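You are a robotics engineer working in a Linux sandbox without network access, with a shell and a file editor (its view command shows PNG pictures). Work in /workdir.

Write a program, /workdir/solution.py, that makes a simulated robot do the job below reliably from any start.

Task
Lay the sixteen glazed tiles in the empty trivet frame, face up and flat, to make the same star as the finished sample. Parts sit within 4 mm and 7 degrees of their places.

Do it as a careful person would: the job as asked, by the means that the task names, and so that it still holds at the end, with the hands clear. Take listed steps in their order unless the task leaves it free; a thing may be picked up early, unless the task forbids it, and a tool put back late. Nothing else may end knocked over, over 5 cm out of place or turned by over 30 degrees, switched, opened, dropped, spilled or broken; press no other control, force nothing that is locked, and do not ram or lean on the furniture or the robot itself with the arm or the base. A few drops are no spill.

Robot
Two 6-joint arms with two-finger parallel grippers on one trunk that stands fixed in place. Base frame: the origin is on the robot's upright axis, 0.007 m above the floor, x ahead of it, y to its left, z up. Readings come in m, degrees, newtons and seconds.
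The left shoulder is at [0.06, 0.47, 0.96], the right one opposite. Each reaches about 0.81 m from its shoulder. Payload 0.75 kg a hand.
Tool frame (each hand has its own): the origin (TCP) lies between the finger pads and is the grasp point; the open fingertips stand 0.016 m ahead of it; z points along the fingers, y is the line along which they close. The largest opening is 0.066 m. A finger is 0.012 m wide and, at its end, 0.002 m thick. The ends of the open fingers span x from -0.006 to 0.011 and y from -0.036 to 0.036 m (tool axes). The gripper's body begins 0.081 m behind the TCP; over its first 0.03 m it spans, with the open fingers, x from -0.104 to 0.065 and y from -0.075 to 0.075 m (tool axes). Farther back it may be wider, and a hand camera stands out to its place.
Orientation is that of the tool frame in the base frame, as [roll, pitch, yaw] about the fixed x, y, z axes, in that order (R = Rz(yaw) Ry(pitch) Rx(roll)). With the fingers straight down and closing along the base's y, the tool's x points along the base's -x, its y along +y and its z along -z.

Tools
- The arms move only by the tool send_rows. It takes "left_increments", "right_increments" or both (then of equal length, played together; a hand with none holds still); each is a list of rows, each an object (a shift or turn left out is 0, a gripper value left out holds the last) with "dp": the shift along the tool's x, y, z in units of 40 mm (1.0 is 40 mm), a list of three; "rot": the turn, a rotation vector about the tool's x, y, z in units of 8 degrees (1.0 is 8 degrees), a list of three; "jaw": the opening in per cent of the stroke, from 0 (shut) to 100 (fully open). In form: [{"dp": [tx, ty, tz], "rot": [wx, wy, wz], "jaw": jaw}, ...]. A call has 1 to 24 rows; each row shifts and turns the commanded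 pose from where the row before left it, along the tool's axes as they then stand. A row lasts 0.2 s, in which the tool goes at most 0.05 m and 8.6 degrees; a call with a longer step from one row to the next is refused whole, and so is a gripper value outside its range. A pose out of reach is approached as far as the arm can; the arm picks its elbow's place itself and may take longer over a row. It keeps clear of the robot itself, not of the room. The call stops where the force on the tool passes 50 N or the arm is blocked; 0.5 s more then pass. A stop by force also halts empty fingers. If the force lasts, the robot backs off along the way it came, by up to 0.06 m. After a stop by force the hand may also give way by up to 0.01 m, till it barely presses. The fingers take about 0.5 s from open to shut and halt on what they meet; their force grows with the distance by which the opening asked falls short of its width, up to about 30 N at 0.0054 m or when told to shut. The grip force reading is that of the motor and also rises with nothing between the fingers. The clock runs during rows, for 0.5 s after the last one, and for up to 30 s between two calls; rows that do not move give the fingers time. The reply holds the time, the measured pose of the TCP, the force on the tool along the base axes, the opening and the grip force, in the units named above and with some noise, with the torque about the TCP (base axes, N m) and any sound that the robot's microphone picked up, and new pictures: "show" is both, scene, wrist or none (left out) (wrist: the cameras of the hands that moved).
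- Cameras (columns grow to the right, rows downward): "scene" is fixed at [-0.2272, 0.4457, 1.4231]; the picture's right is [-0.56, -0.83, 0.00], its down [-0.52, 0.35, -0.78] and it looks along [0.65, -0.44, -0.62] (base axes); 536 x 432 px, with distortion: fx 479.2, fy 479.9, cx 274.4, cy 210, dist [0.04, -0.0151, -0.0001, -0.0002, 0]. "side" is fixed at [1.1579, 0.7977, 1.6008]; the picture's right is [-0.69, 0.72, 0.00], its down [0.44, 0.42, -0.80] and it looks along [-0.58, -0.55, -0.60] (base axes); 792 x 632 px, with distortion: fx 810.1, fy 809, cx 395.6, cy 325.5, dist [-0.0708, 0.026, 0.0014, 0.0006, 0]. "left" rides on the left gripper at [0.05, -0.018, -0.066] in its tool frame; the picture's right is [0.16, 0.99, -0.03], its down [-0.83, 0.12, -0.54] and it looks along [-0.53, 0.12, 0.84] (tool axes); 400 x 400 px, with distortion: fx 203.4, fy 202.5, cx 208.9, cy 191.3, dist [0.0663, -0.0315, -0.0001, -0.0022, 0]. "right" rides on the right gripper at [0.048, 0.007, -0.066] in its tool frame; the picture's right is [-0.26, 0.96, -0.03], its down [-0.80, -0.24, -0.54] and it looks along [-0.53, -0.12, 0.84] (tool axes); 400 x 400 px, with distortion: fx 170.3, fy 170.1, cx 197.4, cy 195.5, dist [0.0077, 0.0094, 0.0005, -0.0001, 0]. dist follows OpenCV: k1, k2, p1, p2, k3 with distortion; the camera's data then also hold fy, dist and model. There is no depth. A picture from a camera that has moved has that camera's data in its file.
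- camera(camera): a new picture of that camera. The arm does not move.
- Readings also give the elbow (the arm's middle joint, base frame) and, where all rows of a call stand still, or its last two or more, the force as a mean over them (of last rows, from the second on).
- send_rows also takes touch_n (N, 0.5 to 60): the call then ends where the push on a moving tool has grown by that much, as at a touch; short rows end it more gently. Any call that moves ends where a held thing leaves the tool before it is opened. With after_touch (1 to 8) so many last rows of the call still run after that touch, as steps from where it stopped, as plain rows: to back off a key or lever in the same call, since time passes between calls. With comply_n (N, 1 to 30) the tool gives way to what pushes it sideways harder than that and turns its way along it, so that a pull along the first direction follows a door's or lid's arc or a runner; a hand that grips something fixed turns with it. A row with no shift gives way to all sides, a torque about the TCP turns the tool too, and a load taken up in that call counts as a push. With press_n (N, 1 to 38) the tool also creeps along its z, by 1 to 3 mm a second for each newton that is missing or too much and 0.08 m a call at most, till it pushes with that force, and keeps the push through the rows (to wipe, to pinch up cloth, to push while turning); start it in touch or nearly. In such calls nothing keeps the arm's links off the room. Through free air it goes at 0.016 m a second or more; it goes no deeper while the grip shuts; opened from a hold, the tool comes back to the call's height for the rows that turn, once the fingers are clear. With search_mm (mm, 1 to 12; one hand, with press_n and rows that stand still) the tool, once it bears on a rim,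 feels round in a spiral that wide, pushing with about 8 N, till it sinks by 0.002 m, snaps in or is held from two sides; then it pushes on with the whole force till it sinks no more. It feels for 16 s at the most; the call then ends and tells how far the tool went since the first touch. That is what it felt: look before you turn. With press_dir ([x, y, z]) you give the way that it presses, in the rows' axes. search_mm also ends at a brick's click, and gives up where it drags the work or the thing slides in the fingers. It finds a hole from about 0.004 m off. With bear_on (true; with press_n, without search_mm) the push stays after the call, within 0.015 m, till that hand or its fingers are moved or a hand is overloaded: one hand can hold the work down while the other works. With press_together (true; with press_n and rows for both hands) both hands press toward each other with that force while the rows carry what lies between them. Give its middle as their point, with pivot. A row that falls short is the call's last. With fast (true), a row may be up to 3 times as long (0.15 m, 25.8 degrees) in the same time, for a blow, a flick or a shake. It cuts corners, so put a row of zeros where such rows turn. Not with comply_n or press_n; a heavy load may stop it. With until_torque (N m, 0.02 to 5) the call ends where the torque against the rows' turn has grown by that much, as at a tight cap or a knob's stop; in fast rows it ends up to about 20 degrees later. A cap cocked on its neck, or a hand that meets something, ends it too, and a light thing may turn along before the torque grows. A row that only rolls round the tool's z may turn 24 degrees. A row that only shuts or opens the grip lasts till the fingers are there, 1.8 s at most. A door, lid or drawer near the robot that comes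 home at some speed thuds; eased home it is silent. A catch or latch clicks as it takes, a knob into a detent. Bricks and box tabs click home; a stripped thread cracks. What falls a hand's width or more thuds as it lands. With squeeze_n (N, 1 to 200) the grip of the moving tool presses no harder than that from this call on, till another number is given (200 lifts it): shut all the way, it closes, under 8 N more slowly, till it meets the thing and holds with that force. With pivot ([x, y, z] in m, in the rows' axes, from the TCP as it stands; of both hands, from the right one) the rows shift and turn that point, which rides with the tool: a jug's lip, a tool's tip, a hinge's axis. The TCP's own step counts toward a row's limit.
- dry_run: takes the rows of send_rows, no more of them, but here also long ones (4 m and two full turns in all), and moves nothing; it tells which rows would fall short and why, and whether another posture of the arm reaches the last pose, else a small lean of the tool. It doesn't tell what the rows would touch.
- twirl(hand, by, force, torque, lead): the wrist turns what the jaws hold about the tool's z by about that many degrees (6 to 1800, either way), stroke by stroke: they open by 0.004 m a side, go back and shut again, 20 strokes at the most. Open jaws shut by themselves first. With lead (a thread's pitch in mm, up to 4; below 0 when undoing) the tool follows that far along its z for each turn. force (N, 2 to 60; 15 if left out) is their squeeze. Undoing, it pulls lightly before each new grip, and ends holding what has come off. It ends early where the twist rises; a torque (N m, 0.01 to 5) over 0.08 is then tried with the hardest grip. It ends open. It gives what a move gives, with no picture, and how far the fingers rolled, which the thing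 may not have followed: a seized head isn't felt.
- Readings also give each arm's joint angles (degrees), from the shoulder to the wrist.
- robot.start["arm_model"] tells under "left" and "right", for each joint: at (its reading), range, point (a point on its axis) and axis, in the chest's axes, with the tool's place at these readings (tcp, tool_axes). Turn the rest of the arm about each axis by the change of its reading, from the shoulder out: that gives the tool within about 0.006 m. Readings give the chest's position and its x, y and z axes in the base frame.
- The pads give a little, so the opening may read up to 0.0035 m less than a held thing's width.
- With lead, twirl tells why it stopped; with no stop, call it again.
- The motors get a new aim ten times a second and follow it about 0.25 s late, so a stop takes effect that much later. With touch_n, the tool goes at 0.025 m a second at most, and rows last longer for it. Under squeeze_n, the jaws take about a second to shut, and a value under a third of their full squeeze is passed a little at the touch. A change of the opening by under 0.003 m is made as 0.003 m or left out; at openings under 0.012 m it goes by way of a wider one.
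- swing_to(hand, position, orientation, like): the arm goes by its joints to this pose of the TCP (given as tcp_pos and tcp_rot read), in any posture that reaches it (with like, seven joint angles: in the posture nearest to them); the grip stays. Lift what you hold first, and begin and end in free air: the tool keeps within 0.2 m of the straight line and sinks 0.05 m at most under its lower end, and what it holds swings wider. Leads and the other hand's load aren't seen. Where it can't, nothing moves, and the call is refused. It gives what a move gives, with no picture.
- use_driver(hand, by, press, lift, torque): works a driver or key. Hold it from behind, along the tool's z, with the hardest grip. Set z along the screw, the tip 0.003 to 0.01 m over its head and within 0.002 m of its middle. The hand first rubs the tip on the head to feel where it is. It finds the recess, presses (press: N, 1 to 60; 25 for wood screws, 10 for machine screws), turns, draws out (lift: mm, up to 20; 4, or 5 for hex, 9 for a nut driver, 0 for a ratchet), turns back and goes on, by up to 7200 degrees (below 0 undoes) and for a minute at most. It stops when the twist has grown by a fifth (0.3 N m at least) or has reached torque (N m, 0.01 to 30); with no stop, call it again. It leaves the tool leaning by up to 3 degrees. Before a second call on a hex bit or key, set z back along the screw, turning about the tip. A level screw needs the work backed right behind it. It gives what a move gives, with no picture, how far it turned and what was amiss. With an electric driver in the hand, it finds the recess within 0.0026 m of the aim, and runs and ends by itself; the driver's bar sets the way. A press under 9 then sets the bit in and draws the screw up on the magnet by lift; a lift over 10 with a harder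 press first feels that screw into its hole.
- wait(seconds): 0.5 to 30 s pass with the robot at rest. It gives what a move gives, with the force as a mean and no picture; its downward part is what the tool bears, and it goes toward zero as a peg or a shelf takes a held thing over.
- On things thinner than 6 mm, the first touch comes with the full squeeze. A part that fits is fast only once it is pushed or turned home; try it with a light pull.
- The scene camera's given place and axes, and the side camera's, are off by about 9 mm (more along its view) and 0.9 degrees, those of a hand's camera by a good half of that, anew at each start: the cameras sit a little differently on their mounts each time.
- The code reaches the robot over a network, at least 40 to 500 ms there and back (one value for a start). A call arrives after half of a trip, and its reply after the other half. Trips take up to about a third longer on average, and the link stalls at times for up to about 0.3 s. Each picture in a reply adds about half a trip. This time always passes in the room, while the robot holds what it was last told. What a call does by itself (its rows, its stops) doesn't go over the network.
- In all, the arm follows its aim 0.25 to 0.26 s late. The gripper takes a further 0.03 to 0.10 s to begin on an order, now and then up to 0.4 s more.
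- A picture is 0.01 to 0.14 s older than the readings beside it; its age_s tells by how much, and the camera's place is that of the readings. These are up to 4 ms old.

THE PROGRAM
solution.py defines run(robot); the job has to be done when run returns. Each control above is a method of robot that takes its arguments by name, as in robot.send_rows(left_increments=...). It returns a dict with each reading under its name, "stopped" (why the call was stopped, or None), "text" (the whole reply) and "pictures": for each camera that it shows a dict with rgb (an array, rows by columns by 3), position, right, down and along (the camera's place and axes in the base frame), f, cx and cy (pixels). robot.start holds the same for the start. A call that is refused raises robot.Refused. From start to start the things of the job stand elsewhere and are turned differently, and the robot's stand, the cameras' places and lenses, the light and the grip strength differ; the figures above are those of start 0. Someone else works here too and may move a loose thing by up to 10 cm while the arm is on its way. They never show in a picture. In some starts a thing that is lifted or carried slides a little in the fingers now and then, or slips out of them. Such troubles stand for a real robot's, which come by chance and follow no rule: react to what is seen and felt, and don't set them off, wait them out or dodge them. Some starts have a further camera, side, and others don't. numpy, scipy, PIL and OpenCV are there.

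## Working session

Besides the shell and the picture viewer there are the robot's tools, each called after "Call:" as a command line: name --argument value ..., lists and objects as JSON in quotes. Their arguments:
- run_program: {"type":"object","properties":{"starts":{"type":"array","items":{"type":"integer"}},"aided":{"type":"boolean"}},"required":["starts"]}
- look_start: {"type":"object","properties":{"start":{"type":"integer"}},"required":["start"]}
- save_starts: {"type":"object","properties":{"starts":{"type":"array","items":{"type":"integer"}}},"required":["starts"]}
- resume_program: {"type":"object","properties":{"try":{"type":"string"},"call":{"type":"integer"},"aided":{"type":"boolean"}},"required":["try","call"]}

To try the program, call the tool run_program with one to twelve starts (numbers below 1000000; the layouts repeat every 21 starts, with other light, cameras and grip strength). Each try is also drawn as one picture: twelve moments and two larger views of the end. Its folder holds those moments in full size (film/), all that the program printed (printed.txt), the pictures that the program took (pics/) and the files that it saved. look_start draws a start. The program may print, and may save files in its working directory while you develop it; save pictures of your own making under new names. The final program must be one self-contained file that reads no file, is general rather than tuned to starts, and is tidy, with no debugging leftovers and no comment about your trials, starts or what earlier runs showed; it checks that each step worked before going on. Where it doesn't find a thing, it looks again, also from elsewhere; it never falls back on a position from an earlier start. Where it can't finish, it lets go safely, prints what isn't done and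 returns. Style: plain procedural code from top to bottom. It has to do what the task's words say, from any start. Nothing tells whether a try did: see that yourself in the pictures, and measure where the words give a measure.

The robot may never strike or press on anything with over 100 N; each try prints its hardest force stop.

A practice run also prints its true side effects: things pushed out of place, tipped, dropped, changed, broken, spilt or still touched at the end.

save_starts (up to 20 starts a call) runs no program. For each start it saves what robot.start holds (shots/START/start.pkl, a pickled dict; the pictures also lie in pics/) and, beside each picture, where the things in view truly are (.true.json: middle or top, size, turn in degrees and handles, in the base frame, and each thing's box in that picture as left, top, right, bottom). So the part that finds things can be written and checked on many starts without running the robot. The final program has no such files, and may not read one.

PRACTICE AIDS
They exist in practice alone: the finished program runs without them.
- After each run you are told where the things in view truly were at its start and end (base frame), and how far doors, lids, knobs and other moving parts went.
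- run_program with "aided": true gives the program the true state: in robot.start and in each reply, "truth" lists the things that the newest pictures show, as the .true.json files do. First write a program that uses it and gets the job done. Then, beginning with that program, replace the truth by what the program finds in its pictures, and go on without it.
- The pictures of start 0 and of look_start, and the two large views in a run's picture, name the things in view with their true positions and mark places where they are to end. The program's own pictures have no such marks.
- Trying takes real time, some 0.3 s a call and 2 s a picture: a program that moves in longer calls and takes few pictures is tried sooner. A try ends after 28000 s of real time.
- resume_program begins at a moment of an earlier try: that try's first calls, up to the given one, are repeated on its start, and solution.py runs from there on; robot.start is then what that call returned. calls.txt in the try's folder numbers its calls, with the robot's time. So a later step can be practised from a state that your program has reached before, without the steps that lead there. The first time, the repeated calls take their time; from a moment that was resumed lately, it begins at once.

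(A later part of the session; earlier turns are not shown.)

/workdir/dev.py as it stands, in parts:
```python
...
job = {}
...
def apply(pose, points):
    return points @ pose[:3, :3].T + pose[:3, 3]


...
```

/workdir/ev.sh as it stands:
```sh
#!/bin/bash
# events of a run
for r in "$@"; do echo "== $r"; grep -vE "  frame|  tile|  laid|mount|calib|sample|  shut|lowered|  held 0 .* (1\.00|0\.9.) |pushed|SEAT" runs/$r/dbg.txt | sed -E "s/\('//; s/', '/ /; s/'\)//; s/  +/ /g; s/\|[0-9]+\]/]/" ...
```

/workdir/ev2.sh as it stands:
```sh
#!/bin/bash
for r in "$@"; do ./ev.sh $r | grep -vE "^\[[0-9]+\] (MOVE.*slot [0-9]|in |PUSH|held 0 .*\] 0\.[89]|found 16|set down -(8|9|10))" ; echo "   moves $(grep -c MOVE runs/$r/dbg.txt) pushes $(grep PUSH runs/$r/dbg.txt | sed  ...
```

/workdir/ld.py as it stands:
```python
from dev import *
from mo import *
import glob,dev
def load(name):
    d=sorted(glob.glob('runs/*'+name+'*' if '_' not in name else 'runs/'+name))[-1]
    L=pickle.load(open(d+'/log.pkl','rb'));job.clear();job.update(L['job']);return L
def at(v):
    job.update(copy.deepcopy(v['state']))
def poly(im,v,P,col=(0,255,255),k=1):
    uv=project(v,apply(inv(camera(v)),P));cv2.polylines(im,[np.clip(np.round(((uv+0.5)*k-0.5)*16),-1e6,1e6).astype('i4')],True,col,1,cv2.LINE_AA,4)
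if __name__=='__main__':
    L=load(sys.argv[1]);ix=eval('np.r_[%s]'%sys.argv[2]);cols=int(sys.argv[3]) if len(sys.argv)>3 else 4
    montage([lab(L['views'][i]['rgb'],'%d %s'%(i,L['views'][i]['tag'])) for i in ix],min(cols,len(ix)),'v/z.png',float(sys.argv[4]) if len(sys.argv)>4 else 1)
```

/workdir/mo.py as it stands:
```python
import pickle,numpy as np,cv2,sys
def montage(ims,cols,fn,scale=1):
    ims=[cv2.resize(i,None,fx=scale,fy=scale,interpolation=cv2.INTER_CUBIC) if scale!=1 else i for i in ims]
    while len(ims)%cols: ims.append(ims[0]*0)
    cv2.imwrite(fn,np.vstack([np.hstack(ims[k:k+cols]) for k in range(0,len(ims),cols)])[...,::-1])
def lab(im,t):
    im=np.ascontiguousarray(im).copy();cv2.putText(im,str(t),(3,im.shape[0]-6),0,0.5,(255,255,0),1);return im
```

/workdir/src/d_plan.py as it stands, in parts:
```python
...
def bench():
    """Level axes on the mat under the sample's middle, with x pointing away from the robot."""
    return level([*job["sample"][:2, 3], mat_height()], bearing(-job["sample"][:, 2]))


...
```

Call:
run_program --starts '[1000,1001,1002,1003,1004,1005,1008,1012,1015,1016,1017,1018]'

```text
start 1000: the program ran to its end; ended at 1331 s after 1085 calls; force stops 0; side effects: none; picture: runs/035_start1000/film.png
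truly, at the start (base frame, m): empty trivet frame middle [0.473, -0.064, 0.753], turned -59.0 degrees; green square tile middle [0.52, -0.254, 0.751], turned 124.0 degrees; red square tile middle [0.496, 0.232, 0.751], turned 129.0 degrees; green square tile middle [0.441, -0.297, 0.751], turned 64.0 degrees; yellow square tile middle [0.677, 0.227, 0.751], turned -153.0 degrees; green square tile middle [0.616, 0.218, 0.751], turned -30.0 degrees; red square tile middle [0.328, -0.276, 0.751], turned -15.0 degrees; green square tile middle [0.414, 0.134, 0.751], turned -49.0 degrees; yellow square tile middle [0.608, -0.268, 0.751], turned 83.0 degrees; blue diamond tile middle [0.501, 0.154, 0.751], turned -104.0 degrees; white diamond tile middle [0.578, 0.114, 0.751], turned -166.0 degrees; blue diamond tile middle [0.685, 0.125, 0.751], turned -122.0 degrees; white diamond tile middle [0.426, -0.214, 0.751], turned -4.0 degrees; blue diamond tile middle [0.579, -0.319, 0.751], turned -87.0 degrees; white diamond tile middle [0.418, 0.241, 0.751], turned -130.0 degrees; blue diamond tile middle [0.495, -0.337, 0.751], turned 43.0 degrees
truly, at the end (base frame, m): empty trivet frame middle [0.473, -0.064, 0.753], turned -59.0 degrees; green square tile middle [0.431, -0.121, 0.759], turned 144.0 degrees; red square tile middle [0.403, -0.075, 0.759], turned 99.0 degrees; green square tile middle [0.529, -0.105, 0.759], turned -126.0 degrees; yellow square tile middle [0.462, 0.005, 0.759], turned -171.0 degrees; green square tile middle [0.514, -0.007, 0.759], turned -36.0 degrees; red square tile middle [0.543, -0.052, 0.759], turned -172.0 degrees; green square tile middle [0.416, -0.023, 0.759], turned -36.0 degrees; yellow square tile middle [0.483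, -0.134, 0.759], turned 98.0 degrees; blue diamond tile middle [0.453, -0.031, 0.759], turned -59.0 degrees; white diamond tile middle [0.436, -0.055, 0.759], turned 166.0 degrees; blue diamond tile middle [0.504, -0.045, 0.759], turned -148.0 degrees; white diamond tile middle [0.464, -0.101, 0.759], turned -103.0 degrees; blue diamond tile middle [0.493, -0.097, 0.759], turned -59.0 degrees; white diamond tile middle [0.483, -0.026, 0.759], turned -103.0 degrees; blue diamond tile middle [0.441, -0.083, 0.759], turned -149.0 degrees
All sixteen tiles are laid.
real 1622 s, cpu 39 s, 120 views

start 1001: the program ran to its end; ended at 1449 s after 1369 calls; force stops 0; side effects: none; picture: runs/035_start1001/film.png
truly, at the start (base frame, m): empty trivet frame middle [0.515, 0.012, 0.761], turned -82.0 degrees; green square tile middle [0.532, -0.177, 0.759], turned -98.0 degrees; red square tile middle [0.703, 0.234, 0.759], turned -105.0 degrees; green square tile middle [0.569, 0.26, 0.759], turned -66.0 degrees; yellow square tile middle [0.409, -0.253, 0.759], turned -38.0 degrees; green square tile middle [0.61, -0.174, 0.759], turned -135.0 degrees; red square tile middle [0.459, 0.19, 0.759], turned 157.0 degrees; green square tile middle [0.335, -0.238, 0.759], turned 57.0 degrees; yellow square tile middle [0.637, 0.251, 0.759], turned 130.0 degrees; blue diamond tile middle [0.37, -0.153, 0.759], turned 60.0 degrees; white diamond tile middle [0.615, 0.197, 0.759], turned -15.0 degrees; blue diamond tile middle [0.488, 0.285, 0.759], turned 156.0 degrees; white diamond tile middle [0.519, 0.186, 0.759], turned 111.0 degrees; blue diamond tile middle [0.59, -0.301, 0.759], turned 52.0 degrees; white diamond tile middle [0.458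, -0.181, 0.759], turned -16.0 degrees; blue diamond tile middle [0.518, -0.256, 0.759], turned -94.0 degrees
truly, at the end (base frame, m): empty trivet frame middle [0.515, 0.012, 0.761], turned -82.0 degrees; green square tile middle [0.553, -0.053, 0.767], turned -150.0 degrees; red square tile middle [0.589, -0.007, 0.767], turned -104.0 degrees; green square tile middle [0.58, 0.05, 0.767], turned -149.0 degrees; yellow square tile middle [0.496, -0.062, 0.767], turned 76.0 degrees; green square tile middle [0.451, -0.026, 0.767], turned -150.0 degrees; red square tile middle [0.443, 0.031, 0.767], turned 166.0 degrees; green square tile middle [0.476, 0.077, 0.767], turned 30.0 degrees; yellow square tile middle [0.535, 0.085, 0.767], turned 166.0 degrees; blue diamond tile middle [0.475, 0.006, 0.767], turned -173.0 degrees; white diamond tile middle [0.483, 0.037, 0.767], turned -37.0 degrees; blue diamond tile middle [0.51, 0.053, 0.767], turned -82.0 degrees; white diamond tile middle [0.549, -0.014, 0.767], turned 143.0 degrees; blue diamond tile middle [0.522, -0.028, 0.767], turned 98.0 degrees; white diamond tile middle [0.54, 0.046, 0.767], turned 53.0 degrees; blue diamond tile middle [0.555, 0.018, 0.767], turned 8.0 degrees
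All sixteen tiles are laid.
real 1749 s, cpu 43 s, 129 views

start 1002: the program ran to its end; ended at 1208 s after 1106 calls; force stops 0; side effects: none; picture: runs/035_start1002/film.png
truly, at the start (base frame, m): empty trivet frame middle [0.521, 0.069, 0.757], turned -60.0 degrees; green square tile middle [0.43, -0.197, 0.755], turned 154.0 degrees; red square tile middle [0.467, 0.351, 0.755], turned 28.0 degrees; green square tile middle [0.561, 0.341, 0.755], turned -142.0 degrees; yellow square tile middle [0.394, 0.226, 0.755], turned -137.0 degrees; green square tile middle [0.577, -0.089, 0.755], turned 121.0 degrees; red square tile middle [0.529, -0.193, 0.755], turned 164.0 degrees; green square tile middle [0.619, 0.354, 0.755], turned 35.0 degrees; yellow square tile middle [0.671, -0.088, 0.755], turned -17.0 degrees; blue diamond tile middle [0.389, 0.356, 0.755], turned -93.0 degrees; white diamond tile middle [0.61, -0.185, 0.755], turned -29.0 degrees; blue diamond tile middle [0.472, 0.276, 0.755], turned 148.0 degrees; white diamond tile middle [0.519, -0.104, 0.755], turned -130.0 degrees; blue diamond tile middle [0.701, -0.149, 0.755], turned 5.0 degrees; white diamond tile middle [0.646, 0.251, 0.755], turned 71.0 degrees; blue diamond tile middle [0.585, 0.241, 0.755], turned 157.0 degrees
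truly, at the end (base frame, m): empty trivet frame middle [0.521, 0.069, 0.757], turned -60.0 degrees; green square tile middle [0.477, 0.012, 0.763], turned -130.0 degrees; red square tile middle [0.594, 0.078, 0.763], turned 98.0 degrees; green square tile middle [0.462, 0.114, 0.763], turned -128.0 degrees; yellow square tile middle [0.511, 0.141, 0.763], turned -82.0 degrees; green square tile middle [0.565, 0.127, 0.763], turned -128.0 degrees; red square tile middle [0.448, 0.06, 0.763], turned -84.0 degrees; green square tile middle [0.578, 0.024, 0.763], turned 52.0 degrees; yellow square tile middle [0.53, -0.003, 0.763], turned 97.0 degrees; blue diamond tile middle [0.555, 0.088, 0.763], turned -150.0 degrees; white diamond tile middle [0.483, 0.079, 0.763], turned -16.0 degrees; blue diamond tile middle [0.5, 0.104, 0.763], turned -60.0 degrees; white diamond tile middle [0.511, 0.03, 0.763], turned -106.0 degrees; blue diamond tile middle [0.486, 0.049, 0.763], turned 28.0 degrees; white diamond tile middle [0.558, 0.059, 0.763], turned -15.0 degrees; blue diamond tile middle [0.54, 0.035, 0.763], turned 120.0 degrees
All sixteen tiles are laid.
real 1498 s, cpu 41 s, 123 views

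start 1003: the program ran to its end; ended at 1349 s after 1083 calls; force stops 0; side effects: none; picture: runs/035_start1003/film.png
truly, at the start (base frame, m): empty trivet frame middle [0.526, 0.007, 0.752], turned -72.0 degrees; green square tile middle [0.581, 0.314, 0.75], turned -119.0 degrees; red square tile middle [0.649, -0.163, 0.75], turned -73.0 degrees; green square tile middle [0.44, 0.198, 0.75], turned -67.0 degrees; yellow square tile middle [0.501, 0.289, 0.75], turned -134.0 degrees; green square tile middle [0.663, 0.288, 0.75], turned -41.0 degrees; red square tile middle [0.568, -0.154, 0.75], turned 162.0 degrees; green square tile middle [0.494, -0.259, 0.75], turned -128.0 degrees; yellow square tile middle [0.415, -0.218, 0.75], turned 87.0 degrees; blue diamond tile middle [0.42, 0.292, 0.75], turned 69.0 degrees; white diamond tile middle [0.585, -0.22, 0.75], turned -133.0 degrees; blue diamond tile middle [0.664, 0.216, 0.75], turned 138.0 degrees; white diamond tile middle [0.482, -0.152, 0.75], turned 111.0 degrees; blue diamond tile middle [0.678, -0.248, 0.75], turned 132.0 degrees; white diamond tile middle [0.509, 0.195, 0.75], turned 56.0 degrees; blue diamond tile middle [0.411, -0.129, 0.75], turned 142.0 degrees
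truly, at the end (base frame, m): empty trivet frame middle [0.523, 0.007, 0.752], turned -72.0 degrees; green square tile middle [0.477, 0.062, 0.758], turned -140.0 degrees; red square tile middle [0.595, 0.002, 0.758], turned -92.0 degrees; green square tile middle [0.469, -0.039, 0.758], turned -50.0 degrees; yellow square tile middle [0.529, 0.079, 0.758], turned -94.0 degrees; green square tile middle [0.578, 0.053, 0.758], turned -50.0 degrees; red square tile middle [0.452, 0.013, 0.758], turned 175.0 degrees; green square tile middle [0.57, -0.046, 0.758], turned -140.0 degrees; yellow square tile middle [0.518, -0.064, 0.758], turned 176.0 degrees; blue diamond tile middle [0.487, -0.005, 0.758], turned 18.0 degrees; white diamond tile middle [0.506, -0.027, 0.758], turned -117.0 degrees; blue diamond tile middle [0.511, 0.045, 0.758], turned 110.0 degrees; white diamond tile middle [0.488, 0.025, 0.758], turned 152.0 degrees; blue diamond tile middle [0.56, 0.019, 0.758], turned -163.0 degrees; white diamond tile middle [0.557, -0.01, 0.758], turned 153.0 degrees; blue diamond tile middle [0.535, -0.029, 0.758], turned 108.0 degrees
All sixteen tiles are laid.
real 1636 s, cpu 45 s, 123 views

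start 1004: the program ran to its end; ended at 1607 s after 1325 calls; force stops 0; side effects: none; picture: runs/035_start1004/film.png
truly, at the start (base frame, m): empty trivet frame middle [0.491, 0.051, 0.756], turned -82.0 degrees; green square tile middle [0.401, 0.26, 0.754], turned 75.0 degrees; red square tile middle [0.546, -0.123, 0.754], turned 71.0 degrees; green square tile middle [0.686, 0.284, 0.754], turned 104.0 degrees; yellow square tile middle [0.589, 0.305, 0.754], turned -98.0 degrees; green square tile middle [0.518, 0.299, 0.754], turned -23.0 degrees; red square tile middle [0.623, -0.149, 0.754], turned 95.0 degrees; green square tile middle [0.459, -0.219, 0.754], turned -23.0 degrees; yellow square tile middle [0.384, -0.188, 0.754], turned 38.0 degrees; blue diamond tile middle [0.422, 0.314, 0.754], turned -19.0 degrees; white diamond tile middle [0.598, 0.246, 0.754], turned -160.0 degrees; blue diamond tile middle [0.398, -0.107, 0.754], turned 43.0 degrees; white diamond tile middle [0.654, 0.204, 0.754], turned 52.0 degrees; blue diamond tile middle [0.476, -0.102, 0.754], turned -10.0 degrees; white diamond tile middle [0.511, 0.223, 0.754], turned -128.0 degrees; blue diamond tile middle [0.557, -0.202, 0.754], turned -11.0 degrees
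truly, at the end (base frame, m): empty trivet frame middle [0.55, 0.035, 0.756], turned -82.0 degrees; green square tile middle [0.608, 0.07, 0.762], turned 31.0 degrees; red square tile middle [0.483, 0.052, 0.762], turned 76.0 degrees; green square tile middle [0.514, 0.094, 0.762], turned 31.0 degrees; yellow square tile middle [0.566, 0.101, 0.762], turned -105.0 degrees; green square tile middle [0.491, 0.001, 0.762], turned -59.0 degrees; red square tile middle [0.615, 0.018, 0.762], turned -104.0 degrees; green square tile middle [0.584, -0.023, 0.762], turned -59.0 degrees; yellow square tile middle [0.532, -0.031, 0.762], turned 165.0 degrees; blue diamond tile middle [0.544, 0.072, 0.762], turned 98.0 degrees; white diamond tile middle [0.571, 0.065, 0.762], turned -126.0 degrees; blue diamond tile middle [0.513, 0.029, 0.762], turned -172.0 degrees; white diamond tile middle [0.578, 0.013, 0.762], turned 144.0 degrees; blue diamond tile middle [0.554, -0.002, 0.762], turned -81.0 degrees; white diamond tile middle [0.52, 0.058, 0.762], turned 143.0 degrees; blue diamond tile middle [0.585, 0.041, 0.762], turned 8.0 degrees
All sixteen tiles are laid.
real 1977 s, cpu 59 s, 140 views

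start 1005: the program ran to its end; ended at 1148 s after 1003 calls; force stops 0; side effects: none; picture: runs/035_start1005/film.png
truly, at the start (base frame, m): empty trivet frame middle [0.469, -0.046, 0.75], turned -65.0 degrees; green square tile middle [0.673, 0.18, 0.748], turned -164.0 degrees; red square tile middle [0.341, -0.275, 0.748], turned -34.0 degrees; green square tile middle [0.507, -0.221, 0.748], turned 84.0 degrees; yellow square tile middle [0.42, -0.298, 0.748], turned -48.0 degrees; green square tile middle [0.584, -0.253, 0.748], turned 151.0 degrees; red square tile middle [0.398, 0.137, 0.748], turned 63.0 degrees; green square tile middle [0.613, 0.19, 0.748], turned 108.0 degrees; yellow square tile middle [0.496, 0.229, 0.748], turned 64.0 degrees; blue diamond tile middle [0.41, -0.235, 0.748], turned 41.0 degrees; white diamond tile middle [0.563, 0.135, 0.748], turned 28.0 degrees; blue diamond tile middle [0.654, 0.079, 0.748], turned 109.0 degrees; white diamond tile middle [0.483, 0.13, 0.748], turned -49.0 degrees; blue diamond tile middle [0.572, -0.326, 0.748], turned -17.0 degrees; white diamond tile middle [0.441, 0.222, 0.748], turned 107.0 degrees; blue diamond tile middle [0.491, -0.298, 0.748], turned 39.0 degrees
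truly, at the end (base frame, m): empty trivet frame middle [0.469, -0.046, 0.75], turned -65.0 degrees; green square tile middle [0.513, 0.003, 0.755], turned 138.0 degrees; red square tile middle [0.535, -0.042, 0.755], turned -177.0 degrees; green square tile middle [0.517, -0.09, 0.755], turned 138.0 degrees; yellow square tile middle [0.472, -0.113, 0.755], turned -177.0 degrees; green square tile middle [0.424, -0.097, 0.755], turned 138.0 degrees; red square tile middle [0.402, -0.049, 0.755], turned -87.0 degrees; green square tile middle [0.42, -0.002, 0.755], turned 138.0 degrees; yellow square tile middle [0.465, 0.02, 0.755], turned 4.0 degrees; blue diamond tile middle [0.484, -0.078, 0.755], turned -65.0 degrees; white diamond tile middle [0.502, -0.058, 0.755], turned -20.0 degrees; blue diamond tile middle [0.453, -0.014, 0.755], turned 115.0 degrees; white diamond tile middle [0.435, -0.034, 0.755], turned 160.0 degrees; blue diamond tile middle [0.5, -0.031, 0.755], turned 25.0 degrees; white diamond tile middle [0.48, -0.012, 0.755], turned -109.0 degrees; blue diamond tile middle [0.436, -0.061, 0.755], turned -155.0 degrees
All sixteen tiles are laid.
real 1438 s, cpu 38 s, 118 views

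start 1008: the program ran to its end; ended at 1294 s after 1142 calls; force stops 0; side effects: none; picture: runs/035_start1008/film.png
truly, at the start (base frame, m): empty trivet frame middle [0.482, 0.092, 0.752], turned -60.0 degrees; green square tile middle [0.466, -0.146, 0.75], turned -53.0 degrees; red square tile middle [0.357, 0.239, 0.75], turned -15.0 degrees; green square tile middle [0.407, 0.366, 0.75], turned -129.0 degrees; yellow square tile middle [0.533, -0.065, 0.75], turned 134.0 degrees; green square tile middle [0.609, -0.058, 0.75], turned 145.0 degrees; red square tile middle [0.502, 0.377, 0.75], turned -64.0 degrees; green square tile middle [0.399, -0.181, 0.75], turned 45.0 degrees; yellow square tile middle [0.606, 0.372, 0.75], turned -39.0 degrees; blue diamond tile middle [0.428, 0.263, 0.75], turned -94.0 degrees; white diamond tile middle [0.543, -0.136, 0.75], turned -129.0 degrees; blue diamond tile middle [0.605, -0.146, 0.75], turned 77.0 degrees; white diamond tile middle [0.445, -0.081, 0.75], turned 142.0 degrees; blue diamond tile middle [0.34, 0.36, 0.75], turned 86.0 degrees; white diamond tile middle [0.577, 0.298, 0.75], turned -19.0 degrees; blue diamond tile middle [0.539, 0.257, 0.75], turned 170.0 degrees
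truly, at the end (base frame, m): empty trivet frame middle [0.482, 0.092, 0.752], turned -60.0 degrees; green square tile middle [0.524, 0.148, 0.757], turned 53.0 degrees; red square tile middle [0.413, 0.083, 0.757], turned 98.0 degrees; green square tile middle [0.426, 0.135, 0.757], turned 53.0 degrees; yellow square tile middle [0.492, 0.023, 0.757], turned 98.0 degrees; green square tile middle [0.538, 0.05, 0.757], turned 53.0 degrees; red square tile middle [0.553, 0.101, 0.757], turned -172.0 degrees; green square tile middle [0.439, 0.036, 0.757], turned 53.0 degrees; yellow square tile middle [0.472, 0.162, 0.757], turned 8.0 degrees; blue diamond tile middle [0.45, 0.073, 0.757], turned -150.0 degrees; white diamond tile middle [0.472, 0.056, 0.757], turned -105.0 degrees; blue diamond tile middle [0.515, 0.111, 0.757], turned 31.0 degrees; white diamond tile middle [0.517, 0.083, 0.757], turned 165.0 degrees; blue diamond tile middle [0.501, 0.059, 0.757], turned -60.0 degrees; white diamond tile middle [0.445, 0.102, 0.757], turned -16.0 degrees; blue diamond tile middle [0.462, 0.125, 0.757], turned 120.0 degrees
All sixteen tiles are laid.
real 1574 s, cpu 42 s, 122 views

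start 1012: the program ran to its end; ended at 1036 s after 996 calls; force stops 0; side effects: none; picture: runs/035_start1012/film.png
truly, at the start (base frame, m): empty trivet frame middle [0.468, 0.082, 0.758], turned -60.0 degrees; green square tile middle [0.549, -0.097, 0.756], turned -15.0 degrees; red square tile middle [0.543, 0.338, 0.756], turned 118.0 degrees; green square tile middle [0.377, 0.226, 0.756], turned -136.0 degrees; yellow square tile middle [0.602, 0.329, 0.756], turned -51.0 degrees; green square tile middle [0.624, -0.07, 0.756], turned 167.0 degrees; red square tile middle [0.392, -0.213, 0.756], turned -97.0 degrees; green square tile middle [0.472, -0.196, 0.756], turned 139.0 degrees; yellow square tile middle [0.427, 0.354, 0.756], turned -112.0 degrees; blue diamond tile middle [0.466, 0.225, 0.756], turned 180.0 degrees; white diamond tile middle [0.568, -0.206, 0.756], turned 2.0 degrees; blue diamond tile middle [0.601, 0.242, 0.756], turned -52.0 degrees; white diamond tile middle [0.46, -0.115, 0.756], turned -84.0 degrees; blue diamond tile middle [0.365, 0.316, 0.756], turned 124.0 degrees; white diamond tile middle [0.63, -0.172, 0.756], turned 102.0 degrees; blue diamond tile middle [0.533, 0.283, 0.756], turned -30.0 degrees
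truly, at the end (base frame, m): empty trivet frame middle [0.467, 0.082, 0.758], turned -60.0 degrees; green square tile middle [0.426, 0.026, 0.764], turned -37.0 degrees; red square tile middle [0.535, 0.091, 0.764], turned 8.0 degrees; green square tile middle [0.508, 0.137, 0.764], turned 53.0 degrees; yellow square tile middle [0.458, 0.15, 0.764], turned 7.0 degrees; green square tile middle [0.523, 0.041, 0.764], turned 143.0 degrees; red square tile middle [0.399, 0.072, 0.764], turned 8.0 degrees; green square tile middle [0.413, 0.124, 0.764], turned 143.0 degrees; yellow square tile middle [0.476, 0.014, 0.764], turned 98.0 degrees; blue diamond tile middle [0.435, 0.063, 0.764], turned -150.0 degrees; white diamond tile middle [0.476, 0.117, 0.764], turned 75.0 degrees; blue diamond tile middle [0.485, 0.051, 0.764], turned -60.0 degrees; white diamond tile middle [0.458, 0.046, 0.764], turned -105.0 degrees; blue diamond tile middle [0.499, 0.1, 0.764], turned 31.0 degrees; white diamond tile middle [0.503, 0.072, 0.764], turned -14.0 degrees; blue diamond tile middle [0.448, 0.114, 0.764], turned -61.0 degrees
All sixteen tiles are laid.
real 1309 s, cpu 33 s, 115 views

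start 1015: the program ran to its end; ended at 1185 s after 1032 calls; force stops 0; side effects: none; picture: runs/035_start1015/film.png
truly, at the start (base frame, m): empty trivet frame middle [0.458, 0.0, 0.766], turned -84.0 degrees; green square tile middle [0.402, -0.264, 0.764], turned -20.0 degrees; red square tile middle [0.321, -0.221, 0.764], turned -171.0 degrees; green square tile middle [0.581, 0.234, 0.764], turned -163.0 degrees; yellow square tile middle [0.395, 0.172, 0.764], turned 5.0 degrees; green square tile middle [0.588, -0.18, 0.764], turned -152.0 degrees; red square tile middle [0.493, -0.186, 0.764], turned 111.0 degrees; green square tile middle [0.666, 0.234, 0.764], turned 6.0 degrees; yellow square tile middle [0.495, 0.23, 0.764], turned -11.0 degrees; blue diamond tile middle [0.439, 0.26, 0.764], turned 29.0 degrees; white diamond tile middle [0.478, -0.265, 0.764], turned 158.0 degrees; blue diamond tile middle [0.656, 0.126, 0.764], turned 158.0 degrees; white diamond tile middle [0.429, -0.167, 0.764], turned 26.0 degrees; blue diamond tile middle [0.548, -0.306, 0.764], turned -128.0 degrees; white diamond tile middle [0.486, 0.164, 0.764], turned 139.0 degrees; blue diamond tile middle [0.364, -0.138, 0.764], turned -10.0 degrees
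truly, at the end (base frame, m): empty trivet frame middle [0.458, 0.0, 0.766], turned -84.0 degrees; green square tile middle [0.392, -0.035, 0.773], turned -152.0 degrees; red square tile middle [0.53, -0.02, 0.773], turned -17.0 degrees; green square tile middle [0.524, 0.035, 0.773], turned 119.0 degrees; yellow square tile middle [0.436, -0.071, 0.773], turned 73.0 degrees; green square tile middle [0.493, -0.065, 0.773], turned -152.0 degrees; red square tile middle [0.386, 0.021, 0.773], turned 164.0 degrees; green square tile middle [0.422, 0.065, 0.773], turned -60.0 degrees; yellow square tile middle [0.479, 0.072, 0.773], turned 74.0 degrees; blue diamond tile middle [0.497, 0.004, 0.773], turned 5.0 degrees; white diamond tile middle [0.489, -0.026, 0.773], turned -39.0 degrees; blue diamond tile middle [0.453, 0.041, 0.773], turned 97.0 degrees; white diamond tile middle [0.431, -0.032, 0.773], turned 50.0 degrees; blue diamond tile middle [0.417, -0.004, 0.773], turned 5.0 degrees; white diamond tile middle [0.426, 0.026, 0.773], turned 142.0 degrees; blue diamond tile middle [0.462, -0.041, 0.773], turned -84.0 degrees
All sixteen tiles are laid.
real 1463 s, cpu 36 s, 114 views

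start 1016: the program ran to its end; ended at 1332 s after 1193 calls; force stops 0; side effects: none; picture: runs/035_start1016/film.png
truly, at the start (base frame, m): empty trivet frame middle [0.502, 0.09, 0.754], turned -53.0 degrees; green square tile middle [0.461, -0.168, 0.752], turned -115.0 degrees; red square tile middle [0.609, 0.36, 0.752], turned -133.0 degrees; green square tile middle [0.542, 0.326, 0.752], turned -159.0 degrees; yellow square tile middle [0.364, 0.249, 0.752], turned -62.0 degrees; green square tile middle [0.53, -0.081, 0.752], turned 55.0 degrees; red square tile middle [0.644, -0.077, 0.752], turned -155.0 degrees; green square tile middle [0.384, -0.189, 0.752], turned 94.0 degrees; yellow square tile middle [0.462, 0.335, 0.752], turned 145.0 degrees; blue diamond tile middle [0.448, 0.261, 0.752], turned 44.0 degrees; white diamond tile middle [0.539, 0.269, 0.752], turned 130.0 degrees; blue diamond tile middle [0.37, -0.089, 0.752], turned -63.0 degrees; white diamond tile middle [0.457, -0.097, 0.752], turned 100.0 degrees; blue diamond tile middle [0.567, -0.178, 0.752], turned 118.0 degrees; white diamond tile middle [0.378, 0.346, 0.752], turned 91.0 degrees; blue diamond tile middle [0.64, -0.197, 0.752], turned -61.0 degrees
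truly, at the end (base frame, m): empty trivet frame middle [0.502, 0.09, 0.754], turned -53.0 degrees; green square tile middle [0.536, 0.149, 0.76], turned -31.0 degrees; red square tile middle [0.569, 0.107, 0.76], turned -167.0 degrees; green square tile middle [0.443, 0.125, 0.76], turned 149.0 degrees; yellow square tile middle [0.518, 0.023, 0.76], turned -167.0 degrees; green square tile middle [0.56, 0.055, 0.76], turned -120.0 degrees; red square tile middle [0.435, 0.074, 0.76], turned -165.0 degrees; green square tile middle [0.465, 0.031, 0.76], turned 148.0 degrees; yellow square tile middle [0.485, 0.157, 0.76], turned -166.0 degrees; blue diamond tile middle [0.479, 0.12, 0.76], turned 127.0 degrees; white diamond tile middle [0.464, 0.096, 0.76], turned -9.0 degrees; blue diamond tile middle [0.472, 0.067, 0.76], turned -146.0 degrees; white diamond tile middle [0.497, 0.052, 0.76], turned 81.0 degrees; blue diamond tile middle [0.523, 0.06, 0.76], turned -54.0 degrees; white diamond tile middle [0.537, 0.085, 0.76], turned -8.0 degrees; blue diamond tile middle [0.531, 0.112, 0.76], turned -143.0 degrees
All sixteen tiles are laid.
real 1610 s, cpu 44 s, 129 views

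start 1017: the program ran to its end; ended at 1130 s after 968 calls; force stops 0; side effects: none; picture: runs/035_start1017/film.png
truly, at the start (base frame, m): empty trivet frame middle [0.47, -0.037, 0.761], turned -86.0 degrees; green square tile middle [0.597, -0.223, 0.759], turned 64.0 degrees; red square tile middle [0.33, -0.291, 0.759], turned 138.0 degrees; green square tile middle [0.542, 0.223, 0.759], turned -149.0 degrees; yellow square tile middle [0.532, -0.194, 0.759], turned -144.0 degrees; green square tile middle [0.422, -0.302, 0.759], turned -35.0 degrees; red square tile middle [0.707, 0.194, 0.759], turned 180.0 degrees; green square tile middle [0.439, 0.173, 0.759], turned 79.0 degrees; yellow square tile middle [0.625, 0.199, 0.759], turned -161.0 degrees; blue diamond tile middle [0.579, 0.119, 0.759], turned 47.0 degrees; white diamond tile middle [0.649, 0.107, 0.759], turned -78.0 degrees; blue diamond tile middle [0.501, -0.314, 0.759], turned 141.0 degrees; white diamond tile middle [0.458, -0.203, 0.759], turned 11.0 degrees; blue diamond tile middle [0.558, -0.308, 0.759], turned 153.0 degrees; white diamond tile middle [0.492, 0.141, 0.759], turned -102.0 degrees; blue diamond tile middle [0.461, 0.224, 0.759], turned 152.0 degrees
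truly, at the end (base frame, m): empty trivet frame middle [0.47, -0.037, 0.761], turned -86.0 degrees; green square tile middle [0.408, -0.067, 0.767], turned 26.0 degrees; red square tile middle [0.404, -0.015, 0.767], turned 71.0 degrees; green square tile middle [0.439, 0.025, 0.767], turned -154.0 degrees; yellow square tile middle [0.447, -0.102, 0.767], turned -109.0 degrees; green square tile middle [0.501, -0.098, 0.767], turned -154.0 degrees; red square tile middle [0.535, -0.059, 0.767], turned 161.0 degrees; green square tile middle [0.533, -0.007, 0.767], turned 26.0 degrees; yellow square tile middle [0.492, 0.03, 0.767], turned -109.0 degrees; blue diamond tile middle [0.432, -0.039, 0.767], turned 3.0 degrees; white diamond tile middle [0.497, -0.008, 0.767], turned -130.0 degrees; blue diamond tile middle [0.472, -0.075, 0.767], turned 93.0 degrees; white diamond tile middle [0.498, -0.062, 0.767], turned 139.0 degrees; blue diamond tile middle [0.506, -0.035, 0.767], turned -176.0 degrees; white diamond tile middle [0.442, -0.013, 0.767], turned -42.0 degrees; blue diamond tile middle [0.467, 0.001, 0.767], turned -86.0 degrees
All sixteen tiles are laid.
real 1379 s, cpu 36 s, 118 views

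start 1018: the program ran to its end; ended at 1441 s after 1054 calls; force stops 0; side effects: none; picture: runs/035_start1018/film.png
truly, at the start (base frame, m): empty trivet frame middle [0.498, -0.009, 0.749], turned -84.0 degrees; green square tile middle [0.512, 0.231, 0.747], turned 45.0 degrees; red square tile middle [0.459, -0.296, 0.747], turned -136.0 degrees; green square tile middle [0.438, 0.145, 0.747], turned 71.0 degrees; yellow square tile middle [0.369, -0.295, 0.747], turned -26.0 degrees; green square tile middle [0.63, -0.203, 0.747], turned 145.0 degrees; red square tile middle [0.563, -0.219, 0.747], turned -156.0 degrees; green square tile middle [0.705, 0.226, 0.747], turned -130.0 degrees; yellow square tile middle [0.625, 0.235, 0.747], turned -60.0 degrees; blue diamond tile middle [0.502, 0.17, 0.747], turned -148.0 degrees; white diamond tile middle [0.556, -0.289, 0.747], turned 120.0 degrees; blue diamond tile middle [0.386, -0.178, 0.747], turned 41.0 degrees; white diamond tile middle [0.501, -0.18, 0.747], turned 142.0 degrees; blue diamond tile middle [0.645, -0.323, 0.747], turned 140.0 degrees; white diamond tile middle [0.429, 0.267, 0.747], turned -114.0 degrees; blue diamond tile middle [0.592, 0.141, 0.747], turned 115.0 degrees
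truly, at the end (base frame, m): empty trivet frame middle [0.498, -0.009, 0.749], turned -84.0 degrees; green square tile middle [0.465, 0.052, 0.755], turned 29.0 degrees; red square tile middle [0.431, 0.011, 0.755], turned -16.0 degrees; green square tile middle [0.437, -0.041, 0.755], turned 28.0 degrees; yellow square tile middle [0.478, -0.076, 0.755], turned 73.0 degrees; green square tile middle [0.531, -0.069, 0.755], turned 118.0 degrees; red square tile middle [0.564, -0.028, 0.755], turned -106.0 degrees; green square tile middle [0.56, 0.025, 0.755], turned -153.0 degrees; yellow square tile middle [0.517, 0.058, 0.755], turned -17.0 degrees; blue diamond tile middle [0.46, -0.012, 0.755], turned -175.0 degrees; white diamond tile middle [0.474, -0.038, 0.755], turned -129.0 degrees; blue diamond tile middle [0.502, -0.046, 0.755], turned -84.0 degrees; white diamond tile middle [0.521, 0.021, 0.755], turned -129.0 degrees; blue diamond tile middle [0.534, -0.005, 0.755], turned -174.0 degrees; white diamond tile middle [0.526, -0.032, 0.755], turned -38.0 degrees; blue diamond tile middle [0.494, 0.028, 0.755], turned 95.0 degrees
All sixteen tiles are laid.
real 1735 s, cpu 41 s, 124 views
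```

```bash
cd /workdir; ./ev2.sh $(cd runs; ls -d 035_*) | grep -v "slot None" | cut -c1-120
```

```text
== 035_start1000
[58] not there 0.00
[58] TRACK square red [0.5 0.24 0.76]
[61] stray 46 [ 1. 0.58 56.78 25.55 14.98] [ 1. 0.59 56.76 25.55 15.18]
[71] DRAG left diamond blue 2.10 tilt 42.00 [-65.11 54.64 0. ] 
[119] worst 4 0.29
   moves 18 pushes 1 3 13 4 
== 035_start1001
[25] DRAG left square red 1.62 tilt 34.00 [-15.32 -12.86 0. ] 
[27] DRAG left square red 5.45 tilt 34.00 [-15.32 -12.86 0. ] 
[78] DRAG left diamond white 2.71 tilt 42.00 [-37.59 13.68 0. ] 
[128] worst 14 0.37
   moves 16 pushes 15 3 3 3 11 3 15 7 7 5 7 2 2 5 
== 035_start1002
[25] not there 0.11
[25] TRACK square red [0.47 0.35 0.76]
[28] stray 28 [ 1. 0.54 48.64 42.97 13.96] [ 1. 0.57 48.64 42.97 13.94]
[81] DRAG right diamond blue 1.80 tilt 38.00 [ -6.95 -39.39 0. ] 
[122] worst 6 0.43
   moves 19 pushes 1 9 
== 035_start1003
[64] FAILED 0.00
[64] HINDERED stopped (left hand): the held thing left the tool; the commanded pose is now the measured one [0.58 0.32 0
[64] TRACK square green [0.59 0.31 0.79]
[67] stray 77 [ 1. 0.6 57.93 31.5 15.35] [ 1. 0.62 57.93 31.5 15.31]
[107] held 15 [-0.44 -0.33 0.27 1.03 3.87 -2.69] 0.78 0.55 0.30
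[110] not there 0.42
[110] TRACK diamond white [ 0.48 -0.16 0.76]
[113] stray 81 [ 1. 0.25 41.43 -20.19 14.6 ] [ 1. 0.25 41.43 -20.19 14.57]
[122] worst 15 0.33
   moves 18 pushes 15 15 9 5 5 
== 035_start1004
[26] set down 0.16 [-0.2 0.02]
[27] TRACK square red [0.35 0.05 0.76]
[30] stray 31 [ 0.96 17.23 34.44 5.14 9.8 ] [ 0.96 17.27 34.44 5.14 9.82]
[70] DRAG left diamond white 0.92 tilt 24.00 [-15.32 12.86 0. ] 
[74] set down -0.65 [-0.19 0.11]
[77] set down 0.03 [-0.2 0.02]
[80] set down 0.11 [-0.22 -0.16]
[81] TRACK diamond white [ 0.33 -0.13 0.76]
[84] stray 73 [ 0.97 29.93 32.77 -13.12 7.58] [ 0.97 22.92 32.78 -13.1 7.3 ]
[86] set down -1.72 [-0.22 -0.16]
[87] TRACK diamond white [ 0.33 -0.13 0.76]
[90] stray 67 [ 0.98 21.05 32.68 -12.34 6.81] [ 0.97 26.93 32.67 -12.35 6.75]
[90] HINDERED it found no way there; nothing moved [ 0.29 -0.13 0.84] [ 76.84 26.27 114.16 -60.54 57.95 -31.82]
[103] not there 0.59
[103] TRACK diamond white [0.35 0.14 0.76]
[106] stray 50 [ 0.97 23.65 35.08 13.61 8.22] [ 0.97 23.68 35.08 13.61 8.21]
[139] worst 5 0.26
   moves 23 pushes 2 2 3 
== 035_start1005
[24] DRAG left square green 1.23 tilt 30.00 [-3.47 19.7 0. ] 
[47] DRAG left square green 0.63 tilt 12.00 [-18.79 -6.84 0. ] 
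[117] worst 11 0.27
   moves 17 pushes 1 14 
== 035_start1008
[121] worst 0 0.36
   moves 19 pushes 1 1 0 2 4 
== 035_start1012
[89] DRAG left diamond blue -0.12 tilt 12.00 [-15.32 12.86 0. ] 
[114] worst 11 0.22
   moves 17 pushes 7 9 
== 035_start1015
[90] held 0 [ 0.77 -0.8 0.4 1.46 -0.92 -1.15] 0.62 0.75 0.24
[90] held 15 [-0.31 -0.56 0.25 1.57 7.25 -1.75] 0.98 0.45 0.28
[113] worst 15 0.30
   moves 16 pushes 13 7 11 11 5 11 
== 035_start1016
[55] DRAG right square red 1.82 tilt 34.00 [-18.79 -6.84 0. ] 
[57] TRACK square red [ 0.64 -0.08 0.76]
[60] stray 47 [ 0.98 1.08 58.52 -6.91 11.6 ] [ 0.98 2.41 58.52 -6.92 12.69]
[75] DRAG right diamond blue 0.65 tilt 18.00 [-15.32 -12.86 0. ] 
[128] worst 10 0.30
   moves 20 pushes 12 7 
== 035_start1017
[34] DRAG left square yellow 1.48 tilt 18.00 [15.32 12.86 0. ] 
[36] TRACK square yellow [0.62 0.2 0.77]
[39] stray 67 [ 1. 1.15 68.84 14.59 13.95] [ 1. 1.15 68.85 14.59 13.94]
[117] worst 2 0.48
   moves 16 pushes 3 7 7 2 12 
== 035_start1018
[35] not there 0.17
[35] TRACK square green [ 0.63 -0.2 0.75]
[38] stray 55 [ 1. 0.32 61.72 -14.53 13.37] [ 1. 0.39 61.72 -14.53 13.38]
[47] BLOCKED
[49] BLOCKED
[73] DRAG left diamond white 2.41 tilt 34.00 [-15.32 12.86 0. ] 
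[75] DRAG left diamond white 5.28 tilt 30.00 [-15.32 12.86 0. ] 
[123] worst 9 0.29
   moves 18 pushes 1 
```

```bash
cd /workdir && cat > t65.py <<'E'
from ld import *
import os
for r in sorted(glob.glob('runs/02[24]_*')+glob.glob('runs/035_*')):
    L=load(os.path.basename(r));print(r[9:],apply(inv(bench()),job['frame'][:3,3])[:2]*100,'%.2f'%job['scale'],end=' | ')
L=load('035_start1004')
montage([lab(L['views'][i]['rgb'],'%d %s'%(i,L['views'][i]['tag'])) for i in (0,1,2,12,28,83,103,137)],4,'v/z.png',.75)
E
OMP_NUM_THREADS=1 python3 t65.py; echo; grep -E "calib|sample|found" runs/035_start1004/dbg.txt | cut -c1-500;  ./ev.sh 035_start1004 | grep -E "None" | cut -c1-100
```

```text
start0 [-25.22  -0.83] 0.99 | start1 [-27.77  -0.3 ] 1.08 | start10 [-29.87   1.16] 0.98 | start2 [-28.67  -1.19] 1.06 | start3 [-28.6   -0.61] 0.98 | start6 [-28.51  -0.15] 1.01 | start8 [-25.76   0.48] 0.98 | start9 [-29.47  -1.1 ] 0.98 | start19 [-25.59  -1.21] 1.05 | start20 [-29.33  -1.73] 0.93 | start35 [-27.09   0.08] 1.06 | start37 [-27.45  -2.51] 1.01 | start38 [-29.72  -0.48] 0.97 | start39 [-29.1  -0.5] 0.94 | start53 [-25.94  -0.81] 0.97 | start54 [-25.37   0.66] 0.99 | start1000 [-29.74  -2.66] 0.99 | start1001 [-27.08  -0.02] 1.07 | start1002 [-27.13  -1.24] 1.03 | start1003 [-27.63  -2.63] 1.01 | start1004 [-23.7   -1.41] 0.97 | start1005 [-29.09  -0.55] 0.94 | start1008 [-25.32  -0.44] 0.99 | start1012 [-28.47   0.86] 0.97 | start1015 [-28.11   0.84] 1.06 | start1016 [-25.67   0.57] 0.97 | start1017 [-29.47  -0.91] 0.98 | start1018 [-29.86   1.21] 0.98 | 
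[22|108] calib [548.72  27.63 764.04] -3.46 [-0.14 -0.01 -0.16  0.15 -0.19 -0.02  0.54 -0.07  0.26  0.85 -1.83  1.71 -0.77 -0.05 -0.34  0.07 -0.05 -0.02] [ 0.05  0.07  0.12  0.08  0.4  -0.02 -0.47  0.03 -0.26 -1.48  2.52 -3.04 -0.82 -0.28 -0.66  0.05 -0.29 -0.03] 2:5.17 2:6.41 6:0.07 5:0.08 6:0.11 6:0.11 4:0.12 7:0.08 4:0.13 3:0.11 4:0.11 7:0.17 5:0.57 4:0.26 7:0.26 5:0.39 3:0.40 7:0.21 4:0.18 3:0.11 1:0.06 6:0.08
[23|113] sample [ 0.24 -0.01  0.11] [-0.81  0.08  0.57] bgwybgwrbgwybgwr 0.28
[24|124] sample [ 0.24 -0.01  0.11] [-0.82  0.08  0.57] bgwybgwrbgwybgwr 0.31
[24|124] found 16 Counter()
[90|823] HINDERED it found no way there; nothing moved [ 0.29 -0.13  0.84] [ 76.84  26.27 114.16 -60.54  57.95 -31.82]
[24] MOVE right square red slot None cost 2.35 tilt 24.00
[72] MOVE left diamond white slot None cost 6.18 tilt 30.00
[75] MOVE left diamond white slot None cost 7.93 tilt 18.00
[78] MOVE left diamond white slot None cost 6.00 tilt 24.00
[84] MOVE right diamond white slot None cost 5.80 tilt 42.00
```

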